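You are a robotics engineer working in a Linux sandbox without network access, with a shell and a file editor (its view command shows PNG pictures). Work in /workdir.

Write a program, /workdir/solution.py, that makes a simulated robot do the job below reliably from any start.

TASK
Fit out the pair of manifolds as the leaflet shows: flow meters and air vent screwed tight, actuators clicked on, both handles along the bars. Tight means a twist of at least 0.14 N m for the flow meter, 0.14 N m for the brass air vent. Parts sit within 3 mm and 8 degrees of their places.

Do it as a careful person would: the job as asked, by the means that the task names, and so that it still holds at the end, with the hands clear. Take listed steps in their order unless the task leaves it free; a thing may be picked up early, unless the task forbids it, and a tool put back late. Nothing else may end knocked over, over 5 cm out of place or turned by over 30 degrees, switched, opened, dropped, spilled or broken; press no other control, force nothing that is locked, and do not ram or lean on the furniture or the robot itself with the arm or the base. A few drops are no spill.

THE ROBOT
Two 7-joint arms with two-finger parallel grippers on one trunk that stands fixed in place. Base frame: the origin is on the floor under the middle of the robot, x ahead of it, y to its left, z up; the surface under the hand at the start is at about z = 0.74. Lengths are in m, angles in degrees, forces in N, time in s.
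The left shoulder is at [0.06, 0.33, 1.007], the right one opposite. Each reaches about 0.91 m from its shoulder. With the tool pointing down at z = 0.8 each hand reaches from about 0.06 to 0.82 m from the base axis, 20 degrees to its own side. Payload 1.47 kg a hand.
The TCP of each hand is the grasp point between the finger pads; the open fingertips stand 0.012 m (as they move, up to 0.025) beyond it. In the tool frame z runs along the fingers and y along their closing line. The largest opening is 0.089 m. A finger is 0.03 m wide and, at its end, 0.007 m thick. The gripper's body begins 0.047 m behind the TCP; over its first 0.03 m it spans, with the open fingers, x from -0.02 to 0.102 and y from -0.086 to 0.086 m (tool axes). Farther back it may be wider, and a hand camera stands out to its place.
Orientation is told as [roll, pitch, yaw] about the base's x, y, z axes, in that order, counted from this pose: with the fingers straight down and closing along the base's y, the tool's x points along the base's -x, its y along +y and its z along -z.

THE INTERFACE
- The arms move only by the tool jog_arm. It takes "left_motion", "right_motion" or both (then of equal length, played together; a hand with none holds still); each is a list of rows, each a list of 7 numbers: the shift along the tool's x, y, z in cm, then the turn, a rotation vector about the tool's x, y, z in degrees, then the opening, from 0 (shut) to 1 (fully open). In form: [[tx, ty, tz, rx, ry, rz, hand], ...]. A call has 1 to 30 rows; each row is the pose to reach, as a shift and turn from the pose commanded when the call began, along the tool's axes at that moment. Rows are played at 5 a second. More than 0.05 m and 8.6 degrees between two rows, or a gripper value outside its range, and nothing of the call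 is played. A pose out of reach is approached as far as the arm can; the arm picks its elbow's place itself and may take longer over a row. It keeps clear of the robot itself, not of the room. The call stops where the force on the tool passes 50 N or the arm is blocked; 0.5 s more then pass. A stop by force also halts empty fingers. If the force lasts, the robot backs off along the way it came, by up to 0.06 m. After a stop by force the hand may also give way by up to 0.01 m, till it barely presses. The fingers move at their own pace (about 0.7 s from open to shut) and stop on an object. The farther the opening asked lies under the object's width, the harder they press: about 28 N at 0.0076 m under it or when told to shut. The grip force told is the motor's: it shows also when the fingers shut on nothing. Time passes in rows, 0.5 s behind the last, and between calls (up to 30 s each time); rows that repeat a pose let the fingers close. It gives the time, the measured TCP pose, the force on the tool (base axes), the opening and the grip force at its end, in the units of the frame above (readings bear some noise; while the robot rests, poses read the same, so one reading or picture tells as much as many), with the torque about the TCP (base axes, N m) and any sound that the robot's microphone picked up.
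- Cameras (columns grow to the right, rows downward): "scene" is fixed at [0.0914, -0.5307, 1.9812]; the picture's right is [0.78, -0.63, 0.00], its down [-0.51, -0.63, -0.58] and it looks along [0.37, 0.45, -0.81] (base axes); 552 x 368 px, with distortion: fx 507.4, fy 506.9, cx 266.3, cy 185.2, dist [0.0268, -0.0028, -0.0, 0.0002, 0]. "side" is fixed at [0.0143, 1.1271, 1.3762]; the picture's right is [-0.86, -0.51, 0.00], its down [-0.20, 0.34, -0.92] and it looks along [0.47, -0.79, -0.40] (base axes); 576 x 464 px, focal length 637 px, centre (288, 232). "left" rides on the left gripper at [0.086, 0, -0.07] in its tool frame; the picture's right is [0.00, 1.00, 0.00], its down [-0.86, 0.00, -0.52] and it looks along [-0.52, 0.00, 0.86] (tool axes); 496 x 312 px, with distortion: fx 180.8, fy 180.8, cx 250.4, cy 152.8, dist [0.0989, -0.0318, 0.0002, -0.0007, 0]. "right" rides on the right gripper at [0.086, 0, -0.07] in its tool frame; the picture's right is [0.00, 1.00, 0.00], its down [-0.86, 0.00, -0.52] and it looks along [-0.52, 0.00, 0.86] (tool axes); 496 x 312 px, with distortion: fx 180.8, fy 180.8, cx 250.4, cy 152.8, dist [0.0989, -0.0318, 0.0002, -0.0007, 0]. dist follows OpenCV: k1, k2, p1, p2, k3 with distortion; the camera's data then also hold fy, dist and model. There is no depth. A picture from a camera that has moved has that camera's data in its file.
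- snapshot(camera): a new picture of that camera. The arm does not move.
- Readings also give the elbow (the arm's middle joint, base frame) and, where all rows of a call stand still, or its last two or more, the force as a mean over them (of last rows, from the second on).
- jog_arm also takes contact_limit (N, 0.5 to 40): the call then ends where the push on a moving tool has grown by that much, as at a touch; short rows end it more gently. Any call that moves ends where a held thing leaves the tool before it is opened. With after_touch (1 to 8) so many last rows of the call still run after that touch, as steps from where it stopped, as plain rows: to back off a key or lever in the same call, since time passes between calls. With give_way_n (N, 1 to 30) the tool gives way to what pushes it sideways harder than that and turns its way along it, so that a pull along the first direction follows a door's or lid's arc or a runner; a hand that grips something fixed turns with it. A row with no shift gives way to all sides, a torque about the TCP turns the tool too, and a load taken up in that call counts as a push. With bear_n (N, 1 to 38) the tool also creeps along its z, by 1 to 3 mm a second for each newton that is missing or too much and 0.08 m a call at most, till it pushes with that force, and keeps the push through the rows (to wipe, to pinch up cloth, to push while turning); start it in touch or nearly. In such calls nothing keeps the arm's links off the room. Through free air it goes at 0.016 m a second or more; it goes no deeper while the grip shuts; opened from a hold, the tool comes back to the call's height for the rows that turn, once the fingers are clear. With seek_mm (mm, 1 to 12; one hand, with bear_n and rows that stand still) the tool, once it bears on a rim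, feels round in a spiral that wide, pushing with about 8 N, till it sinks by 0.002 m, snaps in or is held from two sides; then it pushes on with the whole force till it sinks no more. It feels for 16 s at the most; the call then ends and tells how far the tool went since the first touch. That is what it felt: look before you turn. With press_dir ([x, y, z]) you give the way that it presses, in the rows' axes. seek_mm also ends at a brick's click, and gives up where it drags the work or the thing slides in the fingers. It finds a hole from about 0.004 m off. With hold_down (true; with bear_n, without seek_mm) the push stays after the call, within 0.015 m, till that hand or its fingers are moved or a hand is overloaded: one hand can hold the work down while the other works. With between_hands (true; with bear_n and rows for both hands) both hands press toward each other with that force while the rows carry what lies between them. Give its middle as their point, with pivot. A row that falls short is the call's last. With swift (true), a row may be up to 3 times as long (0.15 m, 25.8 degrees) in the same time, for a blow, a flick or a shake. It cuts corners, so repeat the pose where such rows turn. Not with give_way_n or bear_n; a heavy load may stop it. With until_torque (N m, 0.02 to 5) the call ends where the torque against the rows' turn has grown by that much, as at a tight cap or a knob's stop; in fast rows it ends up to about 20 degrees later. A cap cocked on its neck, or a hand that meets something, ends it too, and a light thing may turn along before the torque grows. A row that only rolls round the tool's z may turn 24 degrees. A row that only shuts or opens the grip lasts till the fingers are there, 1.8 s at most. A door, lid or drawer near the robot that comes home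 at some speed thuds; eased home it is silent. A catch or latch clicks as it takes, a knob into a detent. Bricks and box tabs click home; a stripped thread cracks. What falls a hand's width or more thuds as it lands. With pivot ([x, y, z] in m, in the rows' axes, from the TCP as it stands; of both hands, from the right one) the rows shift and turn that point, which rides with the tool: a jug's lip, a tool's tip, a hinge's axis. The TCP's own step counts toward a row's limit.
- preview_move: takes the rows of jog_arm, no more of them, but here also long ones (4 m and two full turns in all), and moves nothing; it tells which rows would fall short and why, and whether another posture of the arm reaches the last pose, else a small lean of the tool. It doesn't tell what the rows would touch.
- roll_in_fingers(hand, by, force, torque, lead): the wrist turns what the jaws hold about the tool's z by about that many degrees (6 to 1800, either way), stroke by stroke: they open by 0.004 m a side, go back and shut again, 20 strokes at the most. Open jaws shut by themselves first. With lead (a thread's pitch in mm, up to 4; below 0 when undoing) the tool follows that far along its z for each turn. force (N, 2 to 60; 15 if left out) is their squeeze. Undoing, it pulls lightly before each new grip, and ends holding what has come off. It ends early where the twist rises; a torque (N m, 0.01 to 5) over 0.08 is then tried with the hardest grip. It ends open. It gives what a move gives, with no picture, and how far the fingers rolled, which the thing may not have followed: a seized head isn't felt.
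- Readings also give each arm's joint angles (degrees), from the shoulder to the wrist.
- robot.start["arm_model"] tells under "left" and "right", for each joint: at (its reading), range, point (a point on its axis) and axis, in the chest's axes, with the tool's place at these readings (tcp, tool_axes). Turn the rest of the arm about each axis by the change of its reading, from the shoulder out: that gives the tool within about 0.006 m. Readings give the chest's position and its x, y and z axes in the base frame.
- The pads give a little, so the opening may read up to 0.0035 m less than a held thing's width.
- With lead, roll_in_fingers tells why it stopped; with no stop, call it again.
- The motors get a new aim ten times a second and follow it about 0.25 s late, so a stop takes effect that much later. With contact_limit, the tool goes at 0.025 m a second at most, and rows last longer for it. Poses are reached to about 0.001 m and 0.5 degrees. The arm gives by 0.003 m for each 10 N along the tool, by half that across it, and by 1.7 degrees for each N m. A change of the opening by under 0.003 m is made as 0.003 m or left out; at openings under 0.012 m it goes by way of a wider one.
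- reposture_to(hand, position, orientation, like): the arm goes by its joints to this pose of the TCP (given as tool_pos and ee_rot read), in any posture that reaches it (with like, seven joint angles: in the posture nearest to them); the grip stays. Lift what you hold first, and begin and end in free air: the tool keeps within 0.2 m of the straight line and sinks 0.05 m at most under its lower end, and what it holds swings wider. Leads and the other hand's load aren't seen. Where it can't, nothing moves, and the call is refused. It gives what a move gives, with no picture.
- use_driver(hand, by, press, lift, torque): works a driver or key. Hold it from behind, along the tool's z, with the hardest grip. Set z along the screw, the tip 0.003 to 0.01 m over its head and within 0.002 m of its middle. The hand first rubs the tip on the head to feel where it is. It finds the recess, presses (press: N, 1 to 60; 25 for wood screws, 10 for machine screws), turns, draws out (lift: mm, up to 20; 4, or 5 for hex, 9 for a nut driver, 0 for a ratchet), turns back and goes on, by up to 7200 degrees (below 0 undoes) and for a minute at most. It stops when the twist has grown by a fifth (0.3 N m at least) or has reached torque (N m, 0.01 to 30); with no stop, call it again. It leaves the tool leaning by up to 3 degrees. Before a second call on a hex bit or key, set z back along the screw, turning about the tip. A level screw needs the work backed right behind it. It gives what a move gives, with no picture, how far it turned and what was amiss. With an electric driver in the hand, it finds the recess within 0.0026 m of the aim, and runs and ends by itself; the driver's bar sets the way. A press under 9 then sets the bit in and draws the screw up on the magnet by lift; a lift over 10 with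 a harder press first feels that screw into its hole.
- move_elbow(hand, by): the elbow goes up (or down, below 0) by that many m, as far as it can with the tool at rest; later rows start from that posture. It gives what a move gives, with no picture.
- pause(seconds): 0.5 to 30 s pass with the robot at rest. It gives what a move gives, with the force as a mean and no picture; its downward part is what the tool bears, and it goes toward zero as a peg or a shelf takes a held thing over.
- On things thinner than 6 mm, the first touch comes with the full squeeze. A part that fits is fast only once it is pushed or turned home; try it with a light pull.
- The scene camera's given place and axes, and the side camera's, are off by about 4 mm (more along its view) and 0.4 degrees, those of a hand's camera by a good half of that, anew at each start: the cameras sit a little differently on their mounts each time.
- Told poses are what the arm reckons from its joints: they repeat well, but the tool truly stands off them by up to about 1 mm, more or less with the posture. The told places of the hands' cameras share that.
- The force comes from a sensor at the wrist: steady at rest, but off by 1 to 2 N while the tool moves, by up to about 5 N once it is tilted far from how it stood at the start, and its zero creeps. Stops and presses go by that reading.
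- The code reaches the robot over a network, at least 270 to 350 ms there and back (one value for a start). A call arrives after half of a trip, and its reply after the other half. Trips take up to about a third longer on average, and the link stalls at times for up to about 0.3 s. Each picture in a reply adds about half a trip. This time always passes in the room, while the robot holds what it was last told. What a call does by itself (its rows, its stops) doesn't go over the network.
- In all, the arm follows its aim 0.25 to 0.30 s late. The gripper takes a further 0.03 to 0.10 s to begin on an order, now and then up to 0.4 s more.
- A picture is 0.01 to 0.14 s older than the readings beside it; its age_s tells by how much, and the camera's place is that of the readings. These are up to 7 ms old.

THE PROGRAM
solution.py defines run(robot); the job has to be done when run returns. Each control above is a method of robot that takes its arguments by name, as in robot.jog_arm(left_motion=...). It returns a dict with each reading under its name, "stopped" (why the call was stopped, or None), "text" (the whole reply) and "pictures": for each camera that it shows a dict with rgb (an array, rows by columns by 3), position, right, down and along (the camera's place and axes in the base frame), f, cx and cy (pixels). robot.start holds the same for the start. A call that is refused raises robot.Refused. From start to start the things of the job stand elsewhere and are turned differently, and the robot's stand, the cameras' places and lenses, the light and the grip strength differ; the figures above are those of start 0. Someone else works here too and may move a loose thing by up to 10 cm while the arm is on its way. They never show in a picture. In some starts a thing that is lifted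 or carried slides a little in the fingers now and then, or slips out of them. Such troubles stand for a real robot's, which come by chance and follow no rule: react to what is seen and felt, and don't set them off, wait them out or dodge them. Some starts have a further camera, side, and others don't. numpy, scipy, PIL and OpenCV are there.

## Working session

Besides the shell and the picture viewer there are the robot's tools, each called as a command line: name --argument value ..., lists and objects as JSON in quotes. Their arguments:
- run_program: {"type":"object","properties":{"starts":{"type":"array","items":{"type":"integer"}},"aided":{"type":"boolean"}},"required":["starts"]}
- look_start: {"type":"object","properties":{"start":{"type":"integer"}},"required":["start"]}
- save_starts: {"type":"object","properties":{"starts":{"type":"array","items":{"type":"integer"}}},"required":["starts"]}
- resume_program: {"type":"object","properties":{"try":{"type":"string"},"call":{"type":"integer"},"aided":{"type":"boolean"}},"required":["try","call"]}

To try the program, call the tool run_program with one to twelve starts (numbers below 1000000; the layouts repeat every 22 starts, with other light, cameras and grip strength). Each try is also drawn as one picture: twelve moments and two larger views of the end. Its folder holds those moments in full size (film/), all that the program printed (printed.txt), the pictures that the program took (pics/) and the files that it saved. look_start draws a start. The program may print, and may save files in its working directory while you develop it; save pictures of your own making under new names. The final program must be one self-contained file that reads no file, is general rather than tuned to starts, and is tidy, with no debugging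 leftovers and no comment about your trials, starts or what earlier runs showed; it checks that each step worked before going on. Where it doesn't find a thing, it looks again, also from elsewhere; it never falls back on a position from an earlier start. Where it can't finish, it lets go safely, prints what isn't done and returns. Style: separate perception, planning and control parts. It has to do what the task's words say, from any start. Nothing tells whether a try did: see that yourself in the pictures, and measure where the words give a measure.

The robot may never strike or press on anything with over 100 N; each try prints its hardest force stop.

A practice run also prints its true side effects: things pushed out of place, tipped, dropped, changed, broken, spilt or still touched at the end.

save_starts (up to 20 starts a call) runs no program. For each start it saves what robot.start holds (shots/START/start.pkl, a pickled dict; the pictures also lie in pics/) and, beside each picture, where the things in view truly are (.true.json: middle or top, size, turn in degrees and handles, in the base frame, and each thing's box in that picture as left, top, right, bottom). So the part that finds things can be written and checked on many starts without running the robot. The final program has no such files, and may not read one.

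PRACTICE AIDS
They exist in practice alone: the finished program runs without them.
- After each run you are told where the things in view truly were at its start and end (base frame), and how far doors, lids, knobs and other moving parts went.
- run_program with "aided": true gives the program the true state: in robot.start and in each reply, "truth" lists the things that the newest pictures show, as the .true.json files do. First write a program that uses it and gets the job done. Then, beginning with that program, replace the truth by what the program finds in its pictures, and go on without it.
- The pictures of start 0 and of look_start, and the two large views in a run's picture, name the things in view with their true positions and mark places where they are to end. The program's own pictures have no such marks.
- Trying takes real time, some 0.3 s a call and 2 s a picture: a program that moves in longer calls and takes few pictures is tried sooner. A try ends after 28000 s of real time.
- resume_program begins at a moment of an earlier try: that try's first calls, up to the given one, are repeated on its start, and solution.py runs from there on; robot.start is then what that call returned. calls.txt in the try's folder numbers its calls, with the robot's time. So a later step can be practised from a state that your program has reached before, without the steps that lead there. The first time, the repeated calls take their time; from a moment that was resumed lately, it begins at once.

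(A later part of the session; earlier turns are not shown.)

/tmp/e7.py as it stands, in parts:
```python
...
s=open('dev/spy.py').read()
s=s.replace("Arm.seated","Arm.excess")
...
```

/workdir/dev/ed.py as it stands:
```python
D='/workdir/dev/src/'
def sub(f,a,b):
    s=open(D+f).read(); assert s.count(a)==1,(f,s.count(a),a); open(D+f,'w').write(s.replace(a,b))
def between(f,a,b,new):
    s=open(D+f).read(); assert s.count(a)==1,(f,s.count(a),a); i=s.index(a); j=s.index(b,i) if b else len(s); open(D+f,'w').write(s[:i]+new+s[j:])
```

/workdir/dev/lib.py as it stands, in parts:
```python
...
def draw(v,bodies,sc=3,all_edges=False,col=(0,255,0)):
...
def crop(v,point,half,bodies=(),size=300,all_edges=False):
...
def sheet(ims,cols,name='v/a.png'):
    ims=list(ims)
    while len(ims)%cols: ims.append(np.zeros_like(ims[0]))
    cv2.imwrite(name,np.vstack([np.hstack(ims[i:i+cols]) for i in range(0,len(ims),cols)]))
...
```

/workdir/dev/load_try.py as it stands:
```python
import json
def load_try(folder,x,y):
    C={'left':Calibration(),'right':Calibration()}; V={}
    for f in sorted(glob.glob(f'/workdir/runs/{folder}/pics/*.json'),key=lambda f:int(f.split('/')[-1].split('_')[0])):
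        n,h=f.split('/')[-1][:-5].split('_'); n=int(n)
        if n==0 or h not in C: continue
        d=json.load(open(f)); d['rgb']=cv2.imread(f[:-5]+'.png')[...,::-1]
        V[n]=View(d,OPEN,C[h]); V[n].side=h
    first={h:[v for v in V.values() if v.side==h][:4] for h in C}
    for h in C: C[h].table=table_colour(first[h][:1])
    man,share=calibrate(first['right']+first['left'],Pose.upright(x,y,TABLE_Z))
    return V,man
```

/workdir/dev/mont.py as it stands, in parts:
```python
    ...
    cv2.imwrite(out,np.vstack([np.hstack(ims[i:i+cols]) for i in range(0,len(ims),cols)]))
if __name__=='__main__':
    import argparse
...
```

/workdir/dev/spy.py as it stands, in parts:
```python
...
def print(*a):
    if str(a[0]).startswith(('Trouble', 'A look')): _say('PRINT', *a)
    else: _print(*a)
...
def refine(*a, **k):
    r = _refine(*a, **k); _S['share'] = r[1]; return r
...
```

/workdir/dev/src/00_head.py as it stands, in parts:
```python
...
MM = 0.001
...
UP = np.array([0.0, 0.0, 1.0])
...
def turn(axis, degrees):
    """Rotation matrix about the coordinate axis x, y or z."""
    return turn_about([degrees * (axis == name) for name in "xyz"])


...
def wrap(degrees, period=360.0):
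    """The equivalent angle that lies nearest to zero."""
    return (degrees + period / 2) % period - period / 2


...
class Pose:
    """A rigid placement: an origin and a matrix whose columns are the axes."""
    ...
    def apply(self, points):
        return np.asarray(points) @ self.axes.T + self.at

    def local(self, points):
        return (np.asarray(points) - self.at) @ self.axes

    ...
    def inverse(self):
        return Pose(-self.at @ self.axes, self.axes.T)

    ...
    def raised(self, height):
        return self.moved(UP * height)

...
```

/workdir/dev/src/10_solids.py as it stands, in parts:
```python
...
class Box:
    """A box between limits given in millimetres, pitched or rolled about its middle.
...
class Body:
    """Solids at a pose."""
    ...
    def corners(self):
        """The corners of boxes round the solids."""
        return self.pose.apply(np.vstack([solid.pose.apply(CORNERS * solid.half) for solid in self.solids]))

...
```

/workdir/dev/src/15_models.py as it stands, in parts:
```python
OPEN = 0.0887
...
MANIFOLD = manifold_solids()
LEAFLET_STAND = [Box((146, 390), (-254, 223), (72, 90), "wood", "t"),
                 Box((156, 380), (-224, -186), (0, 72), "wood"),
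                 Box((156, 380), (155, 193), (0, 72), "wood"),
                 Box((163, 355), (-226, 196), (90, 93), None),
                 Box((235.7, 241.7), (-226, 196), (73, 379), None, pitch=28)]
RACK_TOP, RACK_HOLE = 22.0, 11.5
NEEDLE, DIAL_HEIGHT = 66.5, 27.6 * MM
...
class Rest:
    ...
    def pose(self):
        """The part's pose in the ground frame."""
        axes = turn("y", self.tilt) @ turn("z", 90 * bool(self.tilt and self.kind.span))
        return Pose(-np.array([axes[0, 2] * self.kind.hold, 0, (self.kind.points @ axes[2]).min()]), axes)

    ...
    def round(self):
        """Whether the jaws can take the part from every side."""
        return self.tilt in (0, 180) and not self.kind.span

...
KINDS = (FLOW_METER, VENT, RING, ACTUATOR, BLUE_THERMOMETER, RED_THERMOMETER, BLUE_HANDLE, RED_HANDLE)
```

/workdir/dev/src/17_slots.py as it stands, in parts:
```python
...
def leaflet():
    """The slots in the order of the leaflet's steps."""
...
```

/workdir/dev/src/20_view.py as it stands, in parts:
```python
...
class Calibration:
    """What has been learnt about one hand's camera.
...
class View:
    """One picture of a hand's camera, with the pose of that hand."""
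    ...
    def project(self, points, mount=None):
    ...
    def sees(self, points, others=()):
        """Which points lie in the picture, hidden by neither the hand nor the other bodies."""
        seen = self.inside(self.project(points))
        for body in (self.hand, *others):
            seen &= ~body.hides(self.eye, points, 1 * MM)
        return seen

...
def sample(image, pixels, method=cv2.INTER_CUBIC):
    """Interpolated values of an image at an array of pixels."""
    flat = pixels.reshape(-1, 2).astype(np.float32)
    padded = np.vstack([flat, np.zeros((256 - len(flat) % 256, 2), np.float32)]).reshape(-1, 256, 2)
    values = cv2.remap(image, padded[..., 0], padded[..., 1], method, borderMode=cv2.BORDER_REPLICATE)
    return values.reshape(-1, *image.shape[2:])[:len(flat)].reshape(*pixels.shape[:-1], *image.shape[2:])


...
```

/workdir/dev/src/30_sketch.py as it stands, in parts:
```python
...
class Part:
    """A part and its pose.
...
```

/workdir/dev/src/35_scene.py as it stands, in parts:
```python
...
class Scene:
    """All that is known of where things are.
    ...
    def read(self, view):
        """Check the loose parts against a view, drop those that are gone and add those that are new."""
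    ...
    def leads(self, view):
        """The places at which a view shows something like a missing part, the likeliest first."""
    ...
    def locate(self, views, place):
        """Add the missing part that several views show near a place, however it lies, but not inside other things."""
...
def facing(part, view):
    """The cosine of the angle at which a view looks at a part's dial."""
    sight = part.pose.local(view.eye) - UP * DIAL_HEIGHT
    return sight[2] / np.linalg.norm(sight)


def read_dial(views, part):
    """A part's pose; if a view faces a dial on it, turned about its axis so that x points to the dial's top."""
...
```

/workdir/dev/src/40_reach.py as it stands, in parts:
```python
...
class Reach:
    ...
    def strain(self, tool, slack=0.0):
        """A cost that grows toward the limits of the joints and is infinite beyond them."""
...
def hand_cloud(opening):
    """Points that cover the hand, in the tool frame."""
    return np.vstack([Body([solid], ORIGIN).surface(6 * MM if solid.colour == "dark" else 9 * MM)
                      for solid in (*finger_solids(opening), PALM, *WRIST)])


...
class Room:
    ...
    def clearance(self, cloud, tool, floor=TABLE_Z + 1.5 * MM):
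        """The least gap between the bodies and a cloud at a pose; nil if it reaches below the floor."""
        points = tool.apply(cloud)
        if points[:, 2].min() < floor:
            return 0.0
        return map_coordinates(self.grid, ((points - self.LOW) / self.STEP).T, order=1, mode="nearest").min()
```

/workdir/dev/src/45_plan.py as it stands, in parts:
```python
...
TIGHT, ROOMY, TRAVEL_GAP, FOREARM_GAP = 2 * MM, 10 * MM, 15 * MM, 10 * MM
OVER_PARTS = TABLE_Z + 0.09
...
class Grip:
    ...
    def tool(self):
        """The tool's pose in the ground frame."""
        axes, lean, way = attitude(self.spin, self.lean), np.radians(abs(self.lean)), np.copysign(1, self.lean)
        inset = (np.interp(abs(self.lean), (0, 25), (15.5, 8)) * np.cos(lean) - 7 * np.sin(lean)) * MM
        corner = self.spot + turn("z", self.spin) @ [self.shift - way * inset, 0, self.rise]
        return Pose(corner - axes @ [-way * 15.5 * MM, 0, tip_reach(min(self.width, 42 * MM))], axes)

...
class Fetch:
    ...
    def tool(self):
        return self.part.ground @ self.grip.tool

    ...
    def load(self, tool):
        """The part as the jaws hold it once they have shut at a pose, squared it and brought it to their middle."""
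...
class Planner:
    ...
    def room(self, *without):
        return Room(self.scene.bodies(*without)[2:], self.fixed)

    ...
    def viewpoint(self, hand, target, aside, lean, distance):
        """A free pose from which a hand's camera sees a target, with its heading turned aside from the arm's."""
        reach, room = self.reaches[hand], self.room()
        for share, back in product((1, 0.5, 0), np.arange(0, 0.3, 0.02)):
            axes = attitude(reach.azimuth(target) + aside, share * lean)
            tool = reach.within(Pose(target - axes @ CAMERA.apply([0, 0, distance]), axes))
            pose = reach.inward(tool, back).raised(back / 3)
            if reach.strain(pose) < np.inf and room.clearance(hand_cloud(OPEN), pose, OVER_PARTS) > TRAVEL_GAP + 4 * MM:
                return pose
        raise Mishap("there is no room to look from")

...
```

View /workdir/v/a.png

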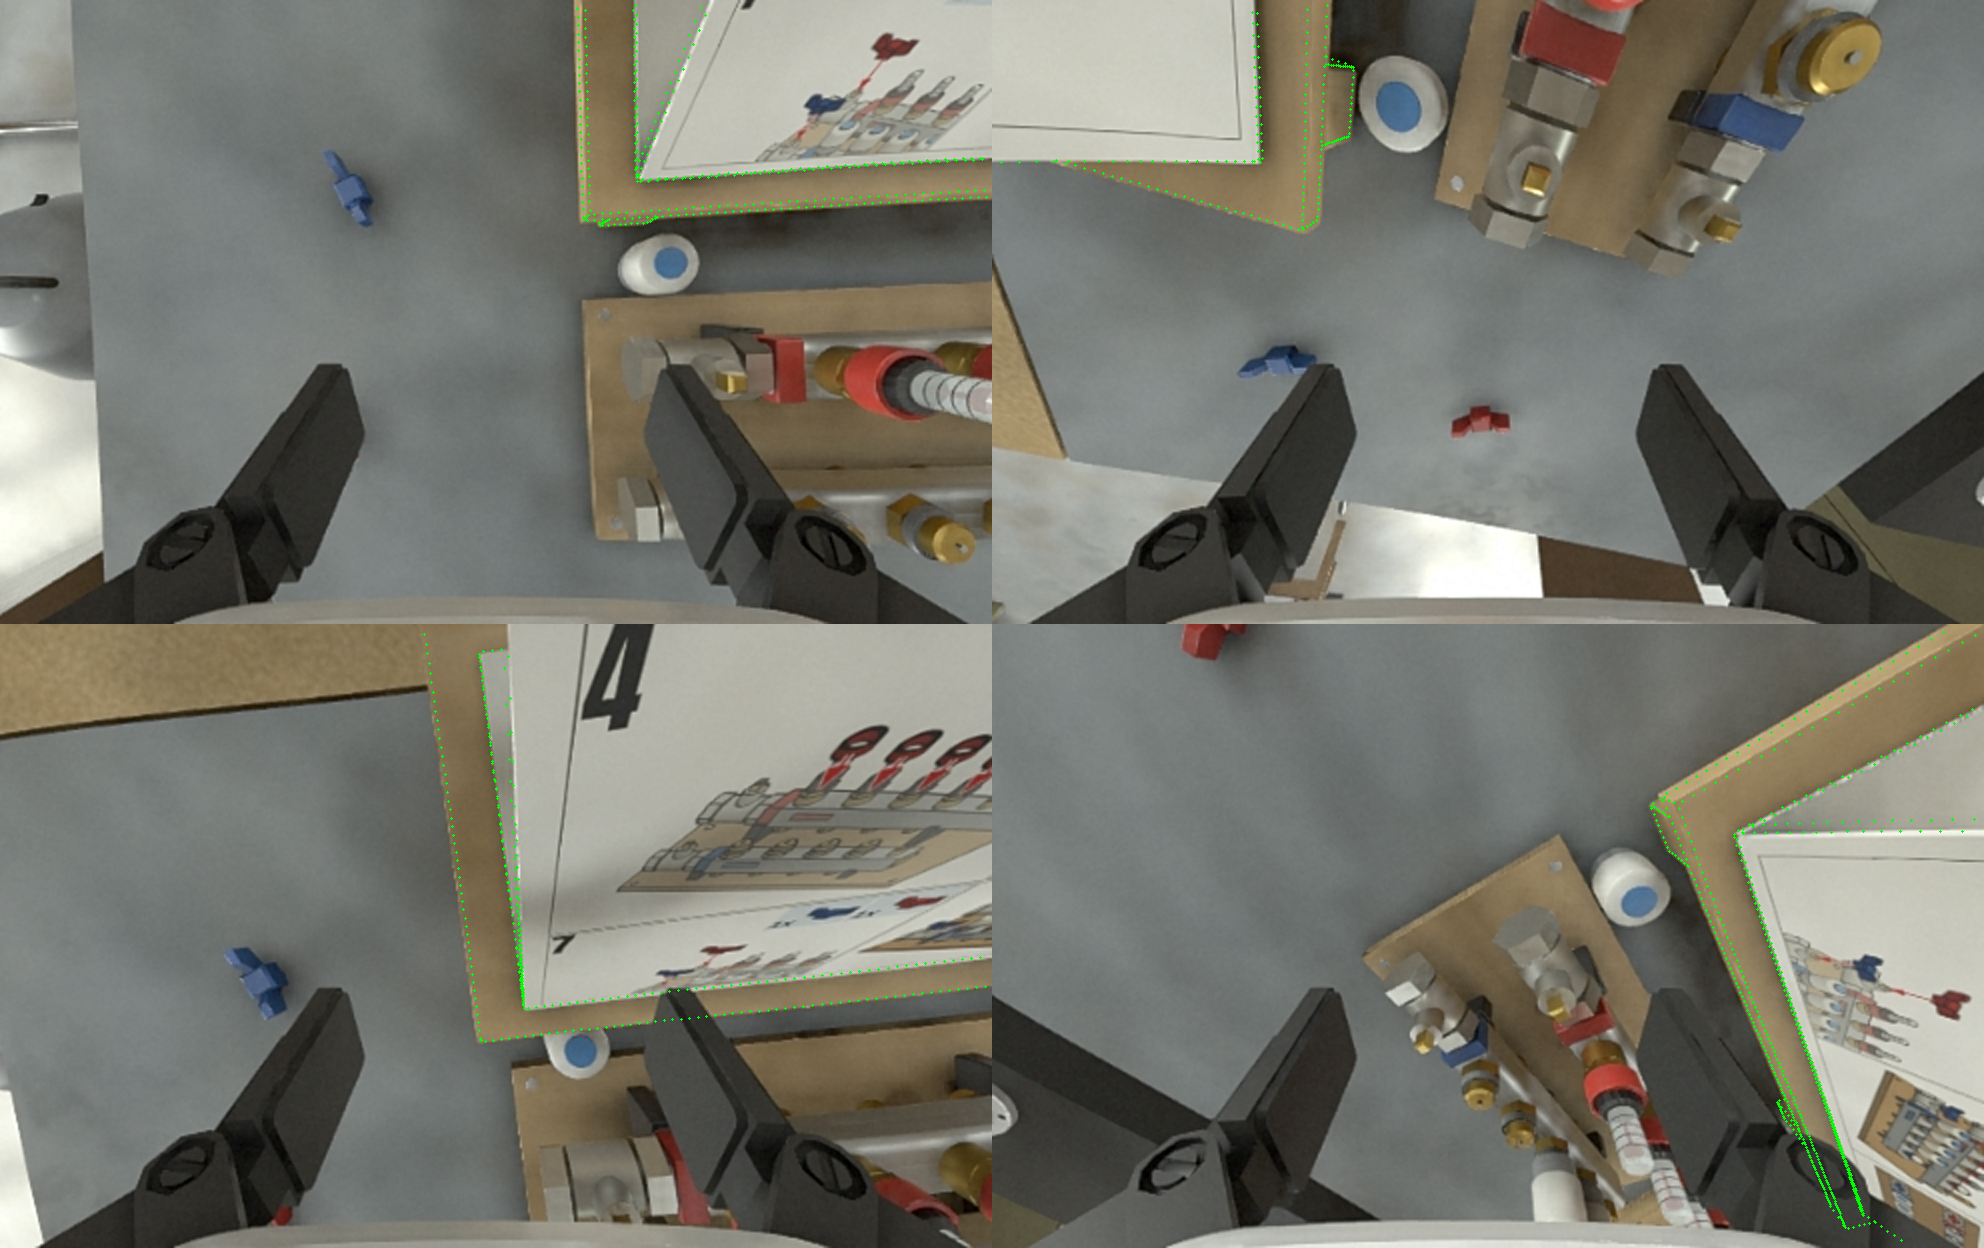

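```bash
cd /workdir; export OMP_NUM_THREADS=1; cat > /tmp/k2.py <<'E'
exec(open('/workdir/dev/lib.py').read()); exec(open('/workdir/dev/load_try.py').read())
V,man=load_try('035_start97',0.655,0.0254)
pts=man.apply(np.array([[x,y,z] for x in (0.28,0.31,0.34) for y in (-0.145,0.115) for z in (0.1,0.14,0.2)]))
sc=sorted(((V[k].sees(pts,[Body(LEAFLET_STAND,man)]).sum(),k) for k in V),reverse=True)[:12]; print(sc)
sheet([draw(V[k],[Body(LEAFLET_STAND,man)],2,True) for _,k in sc[:4]],2)
E
python /tmp/k2.py
```

```text
[(np.int64(2), 528), (np.int64(0), 868), (np.int64(0), 864), (np.int64(0), 861), (np.int64(0), 856), (np.int64(0), 853), (np.int64(0), 850), (np.int64(0), 846), (np.int64(0), 841), (np.int64(0), 838), (np.int64(0), 833), (np.int64(0), 830)]
```

View /workdir/v/a.png

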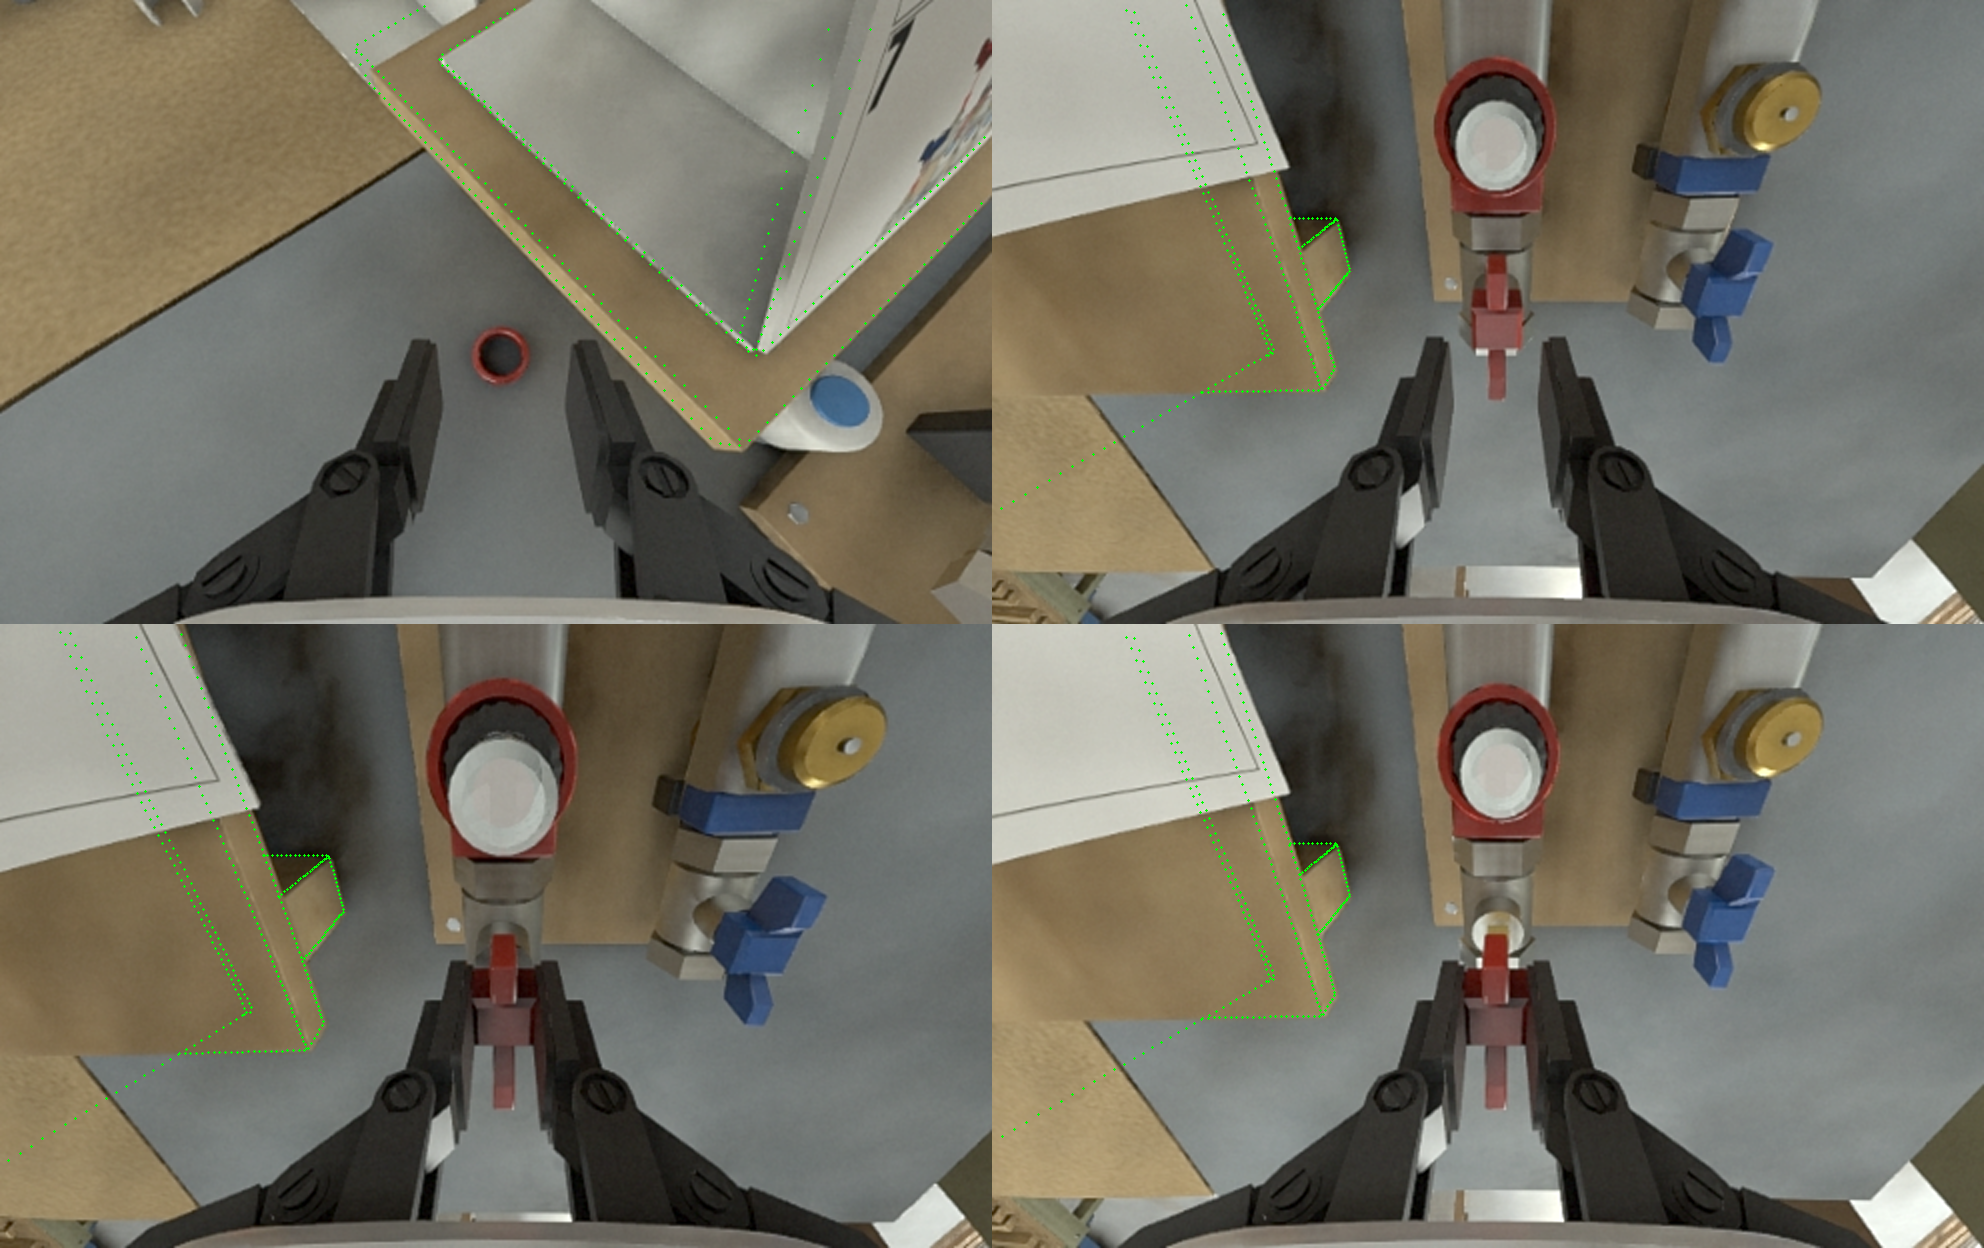

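```bash
cd /workdir; export OMP_NUM_THREADS=1; python - <<'E'
exec(open('dev/ed.py').read())
sub('15_models.py','''                 Box((163, 355), (-226, 196), (90, 93), None),
''','''                 Box((163, 355), (-226, 196), (90, 93), None),
                 Box((262, 355), (-145, 115), (93, 265), None),
''')
E
cat > /tmp/k3.py <<'E'
exec(open('/workdir/dev/lib.py').read()); exec(open('/workdir/dev/load_try.py').read())
V,man=load_try('035_start97',0.655,0.0254)
full=list(LEAFLET_STAND)
for name,stand in (('old',[full[i] for i in (0,1,2,5)]),('new',full)):
    LEAFLET_STAND[:]=stand
    S=Scene(man); S.upset=True
    slots=leaflet()
    for sl in slots[:11]:
        S.fitted.append(Part(sl.kind,man@sl.place))
    for k in KINDS[4:]: S.fitted.append(Part(k,Pose(np.array([0,0,-5.]))))
    for n in (528,708,710,712,714):
        L=S.leads(V[n]); print(name,n,[(man.local(p)*1000).round().astype(int).tolist() for p in L])
    for p in S.leads(V[708]):
        S.locate([V[k] for k in (710,712,714)],p); print('  ->',[(q.kind.name,(man.local(q.centre)*1000).round(),round(q.pose.tilt)) for q in S.loose])
sheet([draw(V[k],[Body(LEAFLET_STAND,man)],2,True) for k in (528,)],1)
E
python /tmp/k3.py
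```

```text
old 528 [[258, 152, 100], [120, 159, 23], [184, 157, 80], [117, 155, 23], [348, 180, 93], [230, 222, 24], [183, 240, 51], [100, 131, 23], [122, -4, 51]]
old 708 [[119, 161, 26], [235, 198, 105], [117, 162, 32], [131, 0, 21], [237, 244, 18], [142, 50, 95], [94, 190, 51]]
old 710 [[118, 161, 23], [115, 160, 38], [175, 225, 32], [-64, 197, 27], [231, 247, 18], [172, 142, 109]]
old 712 [[120, 161, 29], [118, 161, 26], [313, 177, 121], [121, 188, 51], [184, 18, 87], [246, 226, 38], [134, -10, 21], [134, 23, 24], [151, 167, 93]]
old 714 [[235, 171, 86], [217, 237, 31], [116, 169, 40], [120, 153, 23], [108, 192, 45], [136, 48, 51], [181, 148, 94]]
  -> [('actuator', array([118., 161.,  26.]), 0)]
  -> [('actuator', array([118., 161.,  26.]), 0), ('actuator', array([251., 176., 122.]), 142)]
  -> [('actuator', array([118., 161.,  26.]), 0), ('actuator', array([251., 176., 122.]), 142)]
  -> [('actuator', array([118., 161.,  26.]), 0), ('actuator', array([251., 176., 122.]), 142)]
  -> [('actuator', array([118., 161.,  26.]), 0), ('actuator', array([251., 176., 122.]), 142)]
  -> [('actuator', array([118., 161.,  26.]), 0), ('actuator', array([251., 176., 122.]), 142)]
  -> [('actuator', array([118., 161.,  26.]), 0), ('actuator', array([251., 176., 122.]), 142)]
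new 528 [[120, 159, 23], [117, 155, 23], [230, 222, 24], [382, 197, 110], [183, 240, 51], [100, 131, 23], [122, -4, 51]]
new 708 [[119, 161, 26], [117, 162, 32], [131, 0, 21], [237, 244, 18], [94, 190, 51], [49, 167, 29], [-59, 192, 38]]
new 710 [[118, 161, 23], [115, 160, 38], [121, 145, 51], [175, 225, 32], [-64, 197, 27], [231, 247, 18]]
new 712 [[120, 161, 29], [118, 161, 26], [121, 188, 51], [246, 226, 38], [134, -10, 21], [134, 23, 24], [134, 16, 21], [183, -11, 83]]
new 714 [[217, 237, 31], [116, 169, 40], [120, 153, 23], [132, 164, 43], [108, 192, 45], [136, 48, 51]]
  -> [('actuator', array([118., 161.,  26.]), 0)]
  -> [('actuator', array([118., 161.,  26.]), 0)]
  -> [('actuator', array([118., 161.,  26.]), 0)]
  -> [('actuator', array([118., 161.,  26.]), 0)]
  -> [('actuator', array([118., 161.,  26.]), 0)]
  -> [('actuator', array([118., 161.,  26.]), 0)]
  -> [('actuator', array([118., 161.,  26.]), 0)]
```

```bash
cd /workdir; export OMP_NUM_THREADS=1; python - <<'E'
exec(open('dev/ed.py').read())
sub('45_plan.py','''        """A free pose from which a hand's camera sees a target, with its heading turned aside from the arm's."""
''','''        """A pose from which a hand's camera sees a target, with its heading turned aside from the arm's.

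        It leaves the fingers room to open and shut.
        """
''')
sub('45_plan.py','''            if reach.strain(pose) < np.inf and room.clearance(hand_cloud(OPEN), pose, OVER_PARTS) > TRAVEL_GAP + 4 * MM:
                return pose
''','''            gaps = (room.clearance(hand_cloud(opening), pose, OVER_PARTS) for opening in (OPEN, OPEN / 2, 0.0))
            if reach.strain(pose) < np.inf and min(gaps) > TRAVEL_GAP + 4 * MM:
                return pose
''')
E
cat dev/ventmeasure.py; nproc; free -g
```

```text
"""ventmeasure.py RUN start:x,y ... : the vent's offset from its seated place, by calibrated hand pictures taken after it was screwed in"""
import sys,json,glob,cv2,numpy as np
exec(open('/workdir/dev/lib.py').read())
run=sys.argv[1]; slot=[s for s in leaflet() if s.kind is VENT][0]; ims=[]
for arg in sys.argv[2:]:
    start,xy=arg.split(':'); x,y=map(float,xy.split(','))
    C={'left':Calibration(),'right':Calibration()}; V=[]
    for f in sorted(glob.glob(f'runs/{run}_start{start}/pics/*.json'),key=lambda f:int(f.split('/')[-1].split('_')[0])):
        n,h=f.split('/')[-1][:-5].split('_'); n=int(n)
        if n==0 or h not in C: continue
        d=json.load(open(f)); d['rgb']=cv2.imread(f[:-5]+'.png')[...,::-1]
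        V.append((n,h,View(d,OPEN,C[h])))
    first=[v for n,h,v in V if h=='right'][:4]+[v for n,h,v in V if h=='left'][:4]
    man,share=calibrate(first,Pose.upright(x,y,TABLE_Z))
    pose=man@slot.place
    # the last long run of calls without a picture is the vent's screwing
    gaps=[b[0] for a,b in zip(V,V[1:]) if b[0]-a[0]>35]
    late=[(n,h,v) for n,h,v in V if n>=gaps[-1]]
    body=Body(VENT.solids,pose); others=[Body(MANIFOLD,man)]
    use=[(n,h,v) for n,h,v in late if np.linalg.norm(v.eye-pose.at)<0.25 and v.sees(pose.apply(body.outline(v.eye,2*MM)[0]),others).sum()>30]
    use=use[-14:]
    res=[]
    for dz in (-2,0,2,4,6):
        p,s=refine([v for _,_,v in use],Body(VENT.solids,pose.raised(dz*MM)),pose,(1,1,3,2,2,0.01),others)
        res.append((s,p))
    s,p=max(res,key=lambda r:r[0])
    print(start,'screwings',len(gaps),'views',len(use),'last',use[-1][0],'of',V[-1][0],'fit %.2f'%s,'offset mm',np.round((p.at-pose.at)/MM,1),'tilt %.1f'%p.tilt,flush=True)
    n,h,v=max(use,key=lambda u:find_edges(u[2],body,2,others).weights.sum()/np.linalg.norm(u[2].eye-pose.at))
    c=crop(v,pose.apply(VENT.centre*0.8),0.055,[body],size=300); cv2.putText(c,f'{start} {n}_{h}',(3,14),0,0.45,(255,255,0),1); ims.append(c)
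sheet(ims,4)
1
               total        used        free      shared  buff/cache   available
Mem:               3           0           3           0           0           3
Swap:              0           0           0
```

```bash
cd /workdir; export OMP_NUM_THREADS=1; cat > /tmp/k4.py <<'E'
exec(open('/workdir/dev/lib.py').read()); exec(open('/workdir/dev/load_try.py').read())
slots=[s for s in leaflet() if s.kind.dial]
out={}
for folder in sorted(glob.glob('/workdir/runs/03[45]_start*')):
    folder=folder.split('/')[-1]; start=int(folder.split('start')[1])
    at,ax,_,_=pickle.load(open(f'/tmp/cal{22+start%22}.pkl','rb'))
    V,man=load_try(folder,at[0],at[1])
    ks=sorted(V)[-34:]
    for sl in slots:
        place=man@sl.place
        for k in ks:
            v=V[k]
            if np.linalg.norm((v.tool.at-place.at)[:2])<0.03 and v.tool.at[2]-place.at[2]<0.11:
                out[(start,sl.name,k)]=(v.image.astype(np.uint8),v.told.at,v.told.axes,v.focal,v.centre,v.lens,v.calibration.mount,v.calibration.table,man.at,man.axes)
    print(start,[ (n[0],k) for s,n,k in out if s==start],flush=True)
pickle.dump(out,open('/tmp/dials.pkl','wb'))
E
python /tmp/k4.py
```

```text
100 [('b', 680), ('b', 685), ('r', 701), ('r', 706)]
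101 [('b', 703), ('b', 708), ('r', 725), ('r', 730)]
80 [('b', 704), ('b', 709), ('r', 725), ('r', 728), ('r', 732)]
81 [('b', 848), ('b', 853), ('r', 870), ('r', 875)]
82 [('b', 682), ('b', 688), ('r', 707), ('r', 712), ('r', 717), ('r', 720), ('r', 723), ('r', 727), ('r', 731), ('r', 735)]
83 [('r', 703), ('r', 708), ('r', 716), ('r', 719), ('r', 722), ('r', 727), ('r', 730), ('r', 735)]
84 [('b', 731), ('b', 736), ('r', 754), ('r', 759)]
85 [('b', 807), ('b', 813), ('r', 829), ('r', 834)]
86 [('b', 697), ('b', 702), ('r', 718), ('r', 723)]
87 [('b', 789), ('b', 794), ('r', 810), ('r', 815)]
88 [('b', 680), ('b', 685), ('r', 703), ('r', 708)]
89 [('b', 700), ('b', 705), ('r', 724), ('r', 727), ('r', 731)]
90 [('b', 722), ('b', 727), ('r', 744), ('r', 749)]
91 [('b', 682), ('b', 687), ('r', 702), ('r', 707)]
92 [('b', 703), ('b', 706), ('b', 711), ('r', 727), ('r', 732)]
93 [('b', 703), ('b', 706), ('b', 711), ('r', 727), ('r', 730), ('r', 735)]
94 [('b', 689), ('b', 694), ('r', 711), ('r', 716)]
95 [('b', 865), ('b', 870), ('r', 890), ('r', 895)]
96 [('b', 691), ('b', 696), ('r', 713), ('r', 716), ('r', 721)]
97 [('b', 794), ('b', 799), ('r', 817), ('r', 822)]
98 [('b', 677), ('b', 682), ('r', 701), ('r', 706)]
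99 [('b', 686), ('b', 691), ('r', 707), ('r', 710), ('r', 714)]
```

```bash
cd /workdir; export OMP_NUM_THREADS=1; cat > /tmp/k5.py <<'E'
exec(open('/workdir/dev/lib.py').read())
D=pickle.load(open('/tmp/dials.pkl','rb')); slots={s.name:s for s in leaflet()}
def view(rec):
    im,at,ax,f,c,lens,mount,table,mat,max_=rec
    return View(dict(rgb=im,position=at,right=ax[:,0],down=ax[:,1],along=ax[:,2],f=f[0],fy=f[1],cx=c[0],cy=c[1],dist=lens),0.042,Calibration(mount,table)),Pose(mat,max_)
def entries():
    groups={}
    for (s,n,k) in D: groups.setdefault((s,n),[]).append(k)
    for (s,n),ks in groups.items(): yield s,n,ks
if __name__=='__main__':
  ims=[]; poses={}
  for s,n,ks in entries():
    sl=slots[n]; txt=f'{s} {n[0]}'
    for k in ks:
        v,man=view(D[s,n,k]); place=man@sl.place
        best=None
        for h in (0,10,sl.top/MM+25):
            b=Body(sl.kind.solids,place.raised(h*MM))
            p,sh=refine([v],b,Pose(b.corners().mean(0)),(0.7,0.7,2,1,1,0.01),[Body(MANIFOLD,man)])
            if best is None or sh>best[0]: best=(sh,h,p)
        sh,h,p=best; part=Part(sl.kind,p); r=read_dial([v],part); poses[s,n,k]=(h,p.at,p.axes)
        txt+=f' | {k} h{h:.0f} fit{sh:.2f} face{facing(part,v):.2f} yaw{wrap((place.inverse()@r).yaw):+5.1f}'
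        if k==ks[0]:
            c=crop(v,p.apply(UP*DIAL_HEIGHT),0.03,size=200); cv2.putText(c,f'{s}{n[0]}',(3,14),0,0.45,(255,255,0),1); ims.append(c)
    print(txt,flush=True)
  pickle.dump(poses,open('/tmp/dialposes.pkl','wb'))
  sheet(ims,9)
E
python /tmp/k5.py
```

```text
100 b | 680 h38 fit1.00 face0.69 yaw -0.5 | 685 h0 fit0.96 face0.81 yaw +1.5
100 r | 701 h38 fit0.98 face0.69 yaw +5.5 | 706 h0 fit1.00 face0.81 yaw +5.5
101 b | 703 h38 fit0.97 face0.70 yaw +0.5 | 708 h0 fit0.97 face0.82 yaw +1.5
101 r | 725 h38 fit0.97 face0.81 yaw +0.5 | 730 h0 fit1.00 face0.89 yaw +0.5
80 b | 704 h38 fit0.94 face0.72 yaw +0.5 | 709 h0 fit0.98 face0.83 yaw +1.5
80 r | 725 h38 fit0.97 face0.82 yaw +0.5 | 728 h10 fit1.00 face0.82 yaw +0.5 | 732 h0 fit0.97 face0.89 yaw -0.5
81 b | 848 h38 fit0.98 face0.68 yaw +0.5 | 853 h0 fit0.95 face0.81 yaw +0.5
81 r | 870 h38 fit1.00 face0.68 yaw +2.5 | 875 h0 fit1.00 face0.81 yaw +2.5
82 b | 682 h38 fit1.00 face0.99 yaw +1.5 | 688 h0 fit1.00 face1.00 yaw +1.5
82 r | 707 h38 fit1.00 face0.96 yaw +6.5 | 712 h0 fit0.99 face0.98 yaw +5.5 | 717 h0 fit0.99 face0.88 yaw +5.5 | 720 h0 fit0.99 face0.82 yaw +5.5 | 723 h0 fit0.99 face0.82 yaw +5.5 | 727 h38 fit0.98 face0.82 yaw +0.5 | 731 h10 fit0.99 face0.83 yaw +0.5 | 735 h0 fit0.96 face0.90 yaw -0.5
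83 r | 703 h38 fit0.78 face0.71 yaw +6.5 | 708 h0 fit0.96 face0.83 yaw +6.5 | 716 h0 fit1.00 face0.89 yaw +5.5 | 719 h0 fit1.00 face0.83 yaw +6.5 | 722 h0 fit0.96 face0.83 yaw +6.5 | 727 h38 fit0.98 face0.83 yaw +1.5 | 730 h10 fit1.00 face0.84 yaw +0.5 | 735 h0 fit1.00 face0.90 yaw +0.5
84 b | 731 h38 fit0.95 face0.71 yaw +0.5 | 736 h0 fit1.00 face0.82 yaw +0.5
84 r | 754 h38 fit0.94 face0.71 yaw +0.5 | 759 h0 fit1.00 face0.83 yaw +0.5
85 b | 807 h38 fit1.00 face0.70 yaw -0.5 | 813 h0 fit0.89 face0.81 yaw -0.5
85 r | 829 h38 fit0.96 face0.70 yaw +1.5 | 834 h0 fit1.00 face0.81 yaw +0.5
86 b | 697 h38 fit1.00 face0.70 yaw +0.5 | 702 h0 fit0.89 face0.81 yaw -0.5
86 r | 718 h38 fit1.00 face0.70 yaw +1.5 | 723 h0 fit1.00 face0.81 yaw +1.5
87 b | 789 h38 fit0.86 face0.69 yaw -0.5 | 794 h0 fit0.90 face0.81 yaw +0.5
87 r | 810 h38 fit0.80 face0.69 yaw +0.5 | 815 h0 fit0.94 face0.82 yaw +1.5
88 b | 680 h38 fit1.00 face0.69 yaw +0.5 | 685 h0 fit0.99 face0.81 yaw -0.5
88 r | 703 h38 fit0.96 face0.69 yaw +2.5 | 708 h0 fit0.97 face0.82 yaw +2.5
89 b | 700 h38 fit0.97 face0.70 yaw +2.5 | 705 h0 fit0.98 face0.81 yaw +2.5
89 r | 724 h38 fit0.94 face0.80 yaw +1.5 | 727 h10 fit0.96 face0.80 yaw +1.5 | 731 h0 fit0.96 face0.89 yaw +0.5
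90 b | 722 h38 fit0.78 face0.71 yaw -0.5 | 727 h0 fit0.97 face0.82 yaw +0.5
90 r | 744 h38 fit0.75 face0.71 yaw +0.5 | 749 h0 fit0.97 face0.83 yaw +0.5
91 b | 682 h38 fit0.90 face0.69 yaw+150.5 | 687 h0 fit0.85 face0.81 yaw +0.5
91 r | 702 h38 fit0.86 face0.68 yaw +1.5 | 707 h0 fit0.98 face0.81 yaw +1.5
92 b | 703 h38 fit0.97 face0.70 yaw +2.5 | 706 h10 fit0.98 face0.71 yaw +2.5 | 711 h0 fit0.98 face0.82 yaw +1.5
92 r | 727 h38 fit0.96 face0.70 yaw +6.5 | 732 h0 fit0.98 face0.82 yaw +5.5
93 b | 703 h38 fit0.98 face0.72 yaw -0.5 | 706 h10 fit0.98 face0.72 yaw +0.5 | 711 h0 fit0.97 face0.82 yaw +0.5
93 r | 727 h38 fit0.98 face0.71 yaw +1.5 | 730 h10 fit0.99 face0.71 yaw +1.5 | 735 h0 fit1.00 face0.82 yaw +0.5
94 b | 689 h38 fit0.97 face0.69 yaw +3.5 | 694 h0 fit1.00 face0.81 yaw +3.5
94 r | 711 h38 fit0.95 face0.70 yaw +3.5 | 716 h0 fit1.00 face0.81 yaw +2.5
95 b | 865 h38 fit0.97 face0.69 yaw +1.5 | 870 h0 fit0.99 face0.80 yaw -0.5
95 r | 890 h38 fit0.93 face0.80 yaw +1.5 | 895 h0 fit1.00 face0.88 yaw +1.5
96 b | 691 h38 fit0.90 face0.68 yaw +0.5 | 696 h0 fit0.95 face0.81 yaw +0.5
96 r | 713 h38 fit0.96 face0.69 yaw +1.5 | 716 h10 fit0.95 face0.69 yaw +1.5 | 721 h0 fit1.00 face0.81 yaw +1.5
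97 b | 794 h38 fit0.97 face0.69 yaw +0.5 | 799 h0 fit0.97 face0.82 yaw +0.5
97 r | 817 h38 fit0.86 face0.68 yaw +1.5 | 822 h0 fit1.00 face0.81 yaw +1.5
98 b | 677 h38 fit0.96 face0.69 yaw +0.5 | 682 h0 fit0.98 face0.81 yaw -0.5
98 r | 701 h38 fit0.99 face0.80 yaw +1.5 | 706 h0 fit1.00 face0.88 yaw +1.5
99 b | 686 h38 fit0.98 face0.69 yaw +3.5 | 691 h0 fit0.98 face0.80 yaw +3.5
99 r | 707 h38 fit0.98 face0.70 yaw +0.5 | 710 h10 fit1.00 face0.70 yaw +0.5 | 714 h0 fit1.00 face0.81 yaw +1.5
```

View /workdir/v/a.png

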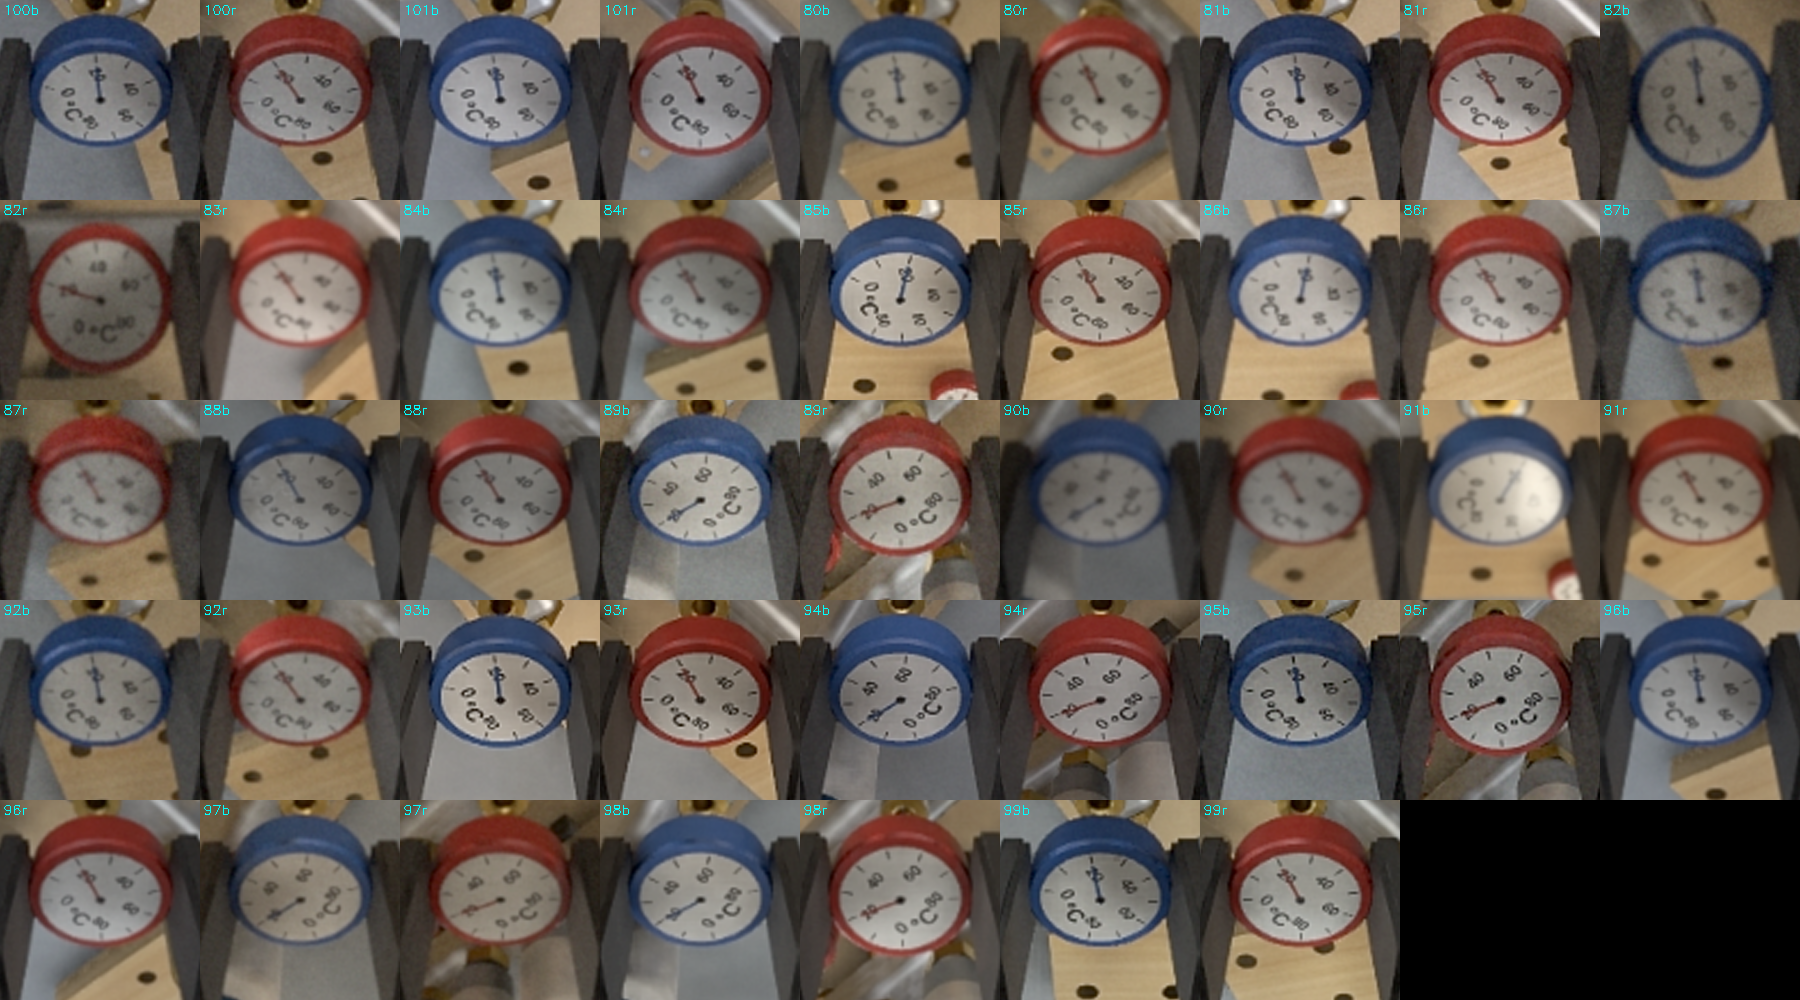

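```bash
cd /workdir; export OMP_NUM_THREADS=1; cat > /tmp/k6.py <<'E'
src=open('/tmp/k5.py').read().split("if __name__")[0]; exec(src)
poses=pickle.load(open('/tmp/dialposes.pkl','rb'))
def profile(view,part):
    angles = np.arange(360)
    spokes = np.array([turn("z", angle)[:, 0] for angle in angles])[:, None] * np.arange(3, 10)[:, None] * MM
    shades = sample(view.image, view.project(part.pose.apply(spokes + UP * DIAL_HEIGHT))).mean(1)
    other = 0 if part.kind.colour == "blue" else 2
    return shades[:, [1, other]].mean(1)
from scipy.ndimage import gaussian_filter1d as G
def margin(s):
    a=s.argmin(); far=np.abs(wrap(np.arange(360)-a))>25; m=np.median(s)
    return a,(m-s[far].min())/(m-s[a])
res={}
for s,n,ks in entries():
    for k in ks:
        v,man=view(D[s,n,k]); place=man@slots[n].place; h,at,ax=poses[s,n,k]; part=Part(slots[n].kind,Pose(at,ax))
        p=profile(v,part); base=(place.inverse()@part.pose).yaw
        for name,f in (('old',G(p,4.5,mode='wrap')),('w12',G(p,4.5,mode='wrap')/G(p,12,mode='wrap')),('w20',G(p,4.5,mode='wrap')/G(p,20,mode='wrap')),('w30',G(p,4.5,mode='wrap')/G(p,30,mode='wrap'))):
            a,m=margin(f); res.setdefault(name,[]).append((s,n[0],k,wrap(base+a-NEEDLE),m))
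old=np.array([r[3] for r in res['old']])
for name,R in res.items():
    y=np.array([r[3] for r in R]); m=np.array([r[4] for r in R])
    print(name,'max rival %.2f mean %.2f'%(m.max(),m.mean()),'worst',sorted([(round(r[4],2),)+r[:3]+(round(r[3],1),) for r in R],reverse=True)[:4],'diff',np.unique(np.round(wrap(y-old)),return_counts=True))
E
python /tmp/k6.py
```

```text
old max rival 0.95 mean 0.32 worst [(np.float32(0.95), 91, 'b', 682, np.float64(150.5)), (np.float32(0.69), 82, 'r', 707, np.float64(6.5)), (np.float32(0.68), 84, 'r', 754, np.float64(0.5)), (np.float32(0.65), 87, 'b', 789, np.float64(-0.5))] diff (array([0.]), array([105]))
w12 max rival 0.52 mean 0.32 worst [(np.float32(0.52), 87, 'r', 815, np.float64(1.5)), (np.float32(0.51), 90, 'b', 727, np.float64(0.5)), (np.float32(0.48), 91, 'b', 682, np.float64(0.5)), (np.float32(0.47), 87, 'b', 794, np.float64(0.5))] diff (array([-150.,    0.,    1.]), array([ 1, 82, 22]))
w20 max rival 0.52 mean 0.36 worst [(np.float32(0.52), 91, 'b', 682, np.float64(0.5)), (np.float32(0.5), 90, 'b', 727, np.float64(0.5)), (np.float32(0.5), 87, 'r', 815, np.float64(1.5)), (np.float32(0.49), 84, 'r', 754, np.float64(0.5))] diff (array([-150.,    0.,    1.]), array([ 1, 89, 15]))
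w30 max rival 0.55 mean 0.36 worst [(np.float32(0.55), 91, 'b', 682, np.float64(0.5)), (np.float32(0.53), 84, 'r', 754, np.float64(0.5)), (np.float32(0.5), 88, 'b', 680, np.float64(0.5)), (np.float32(0.48), 83, 'r', 703, np.float64(6.5))] diff (array([-150.,    0.,    1.]), array([ 1, 91, 13]))
```

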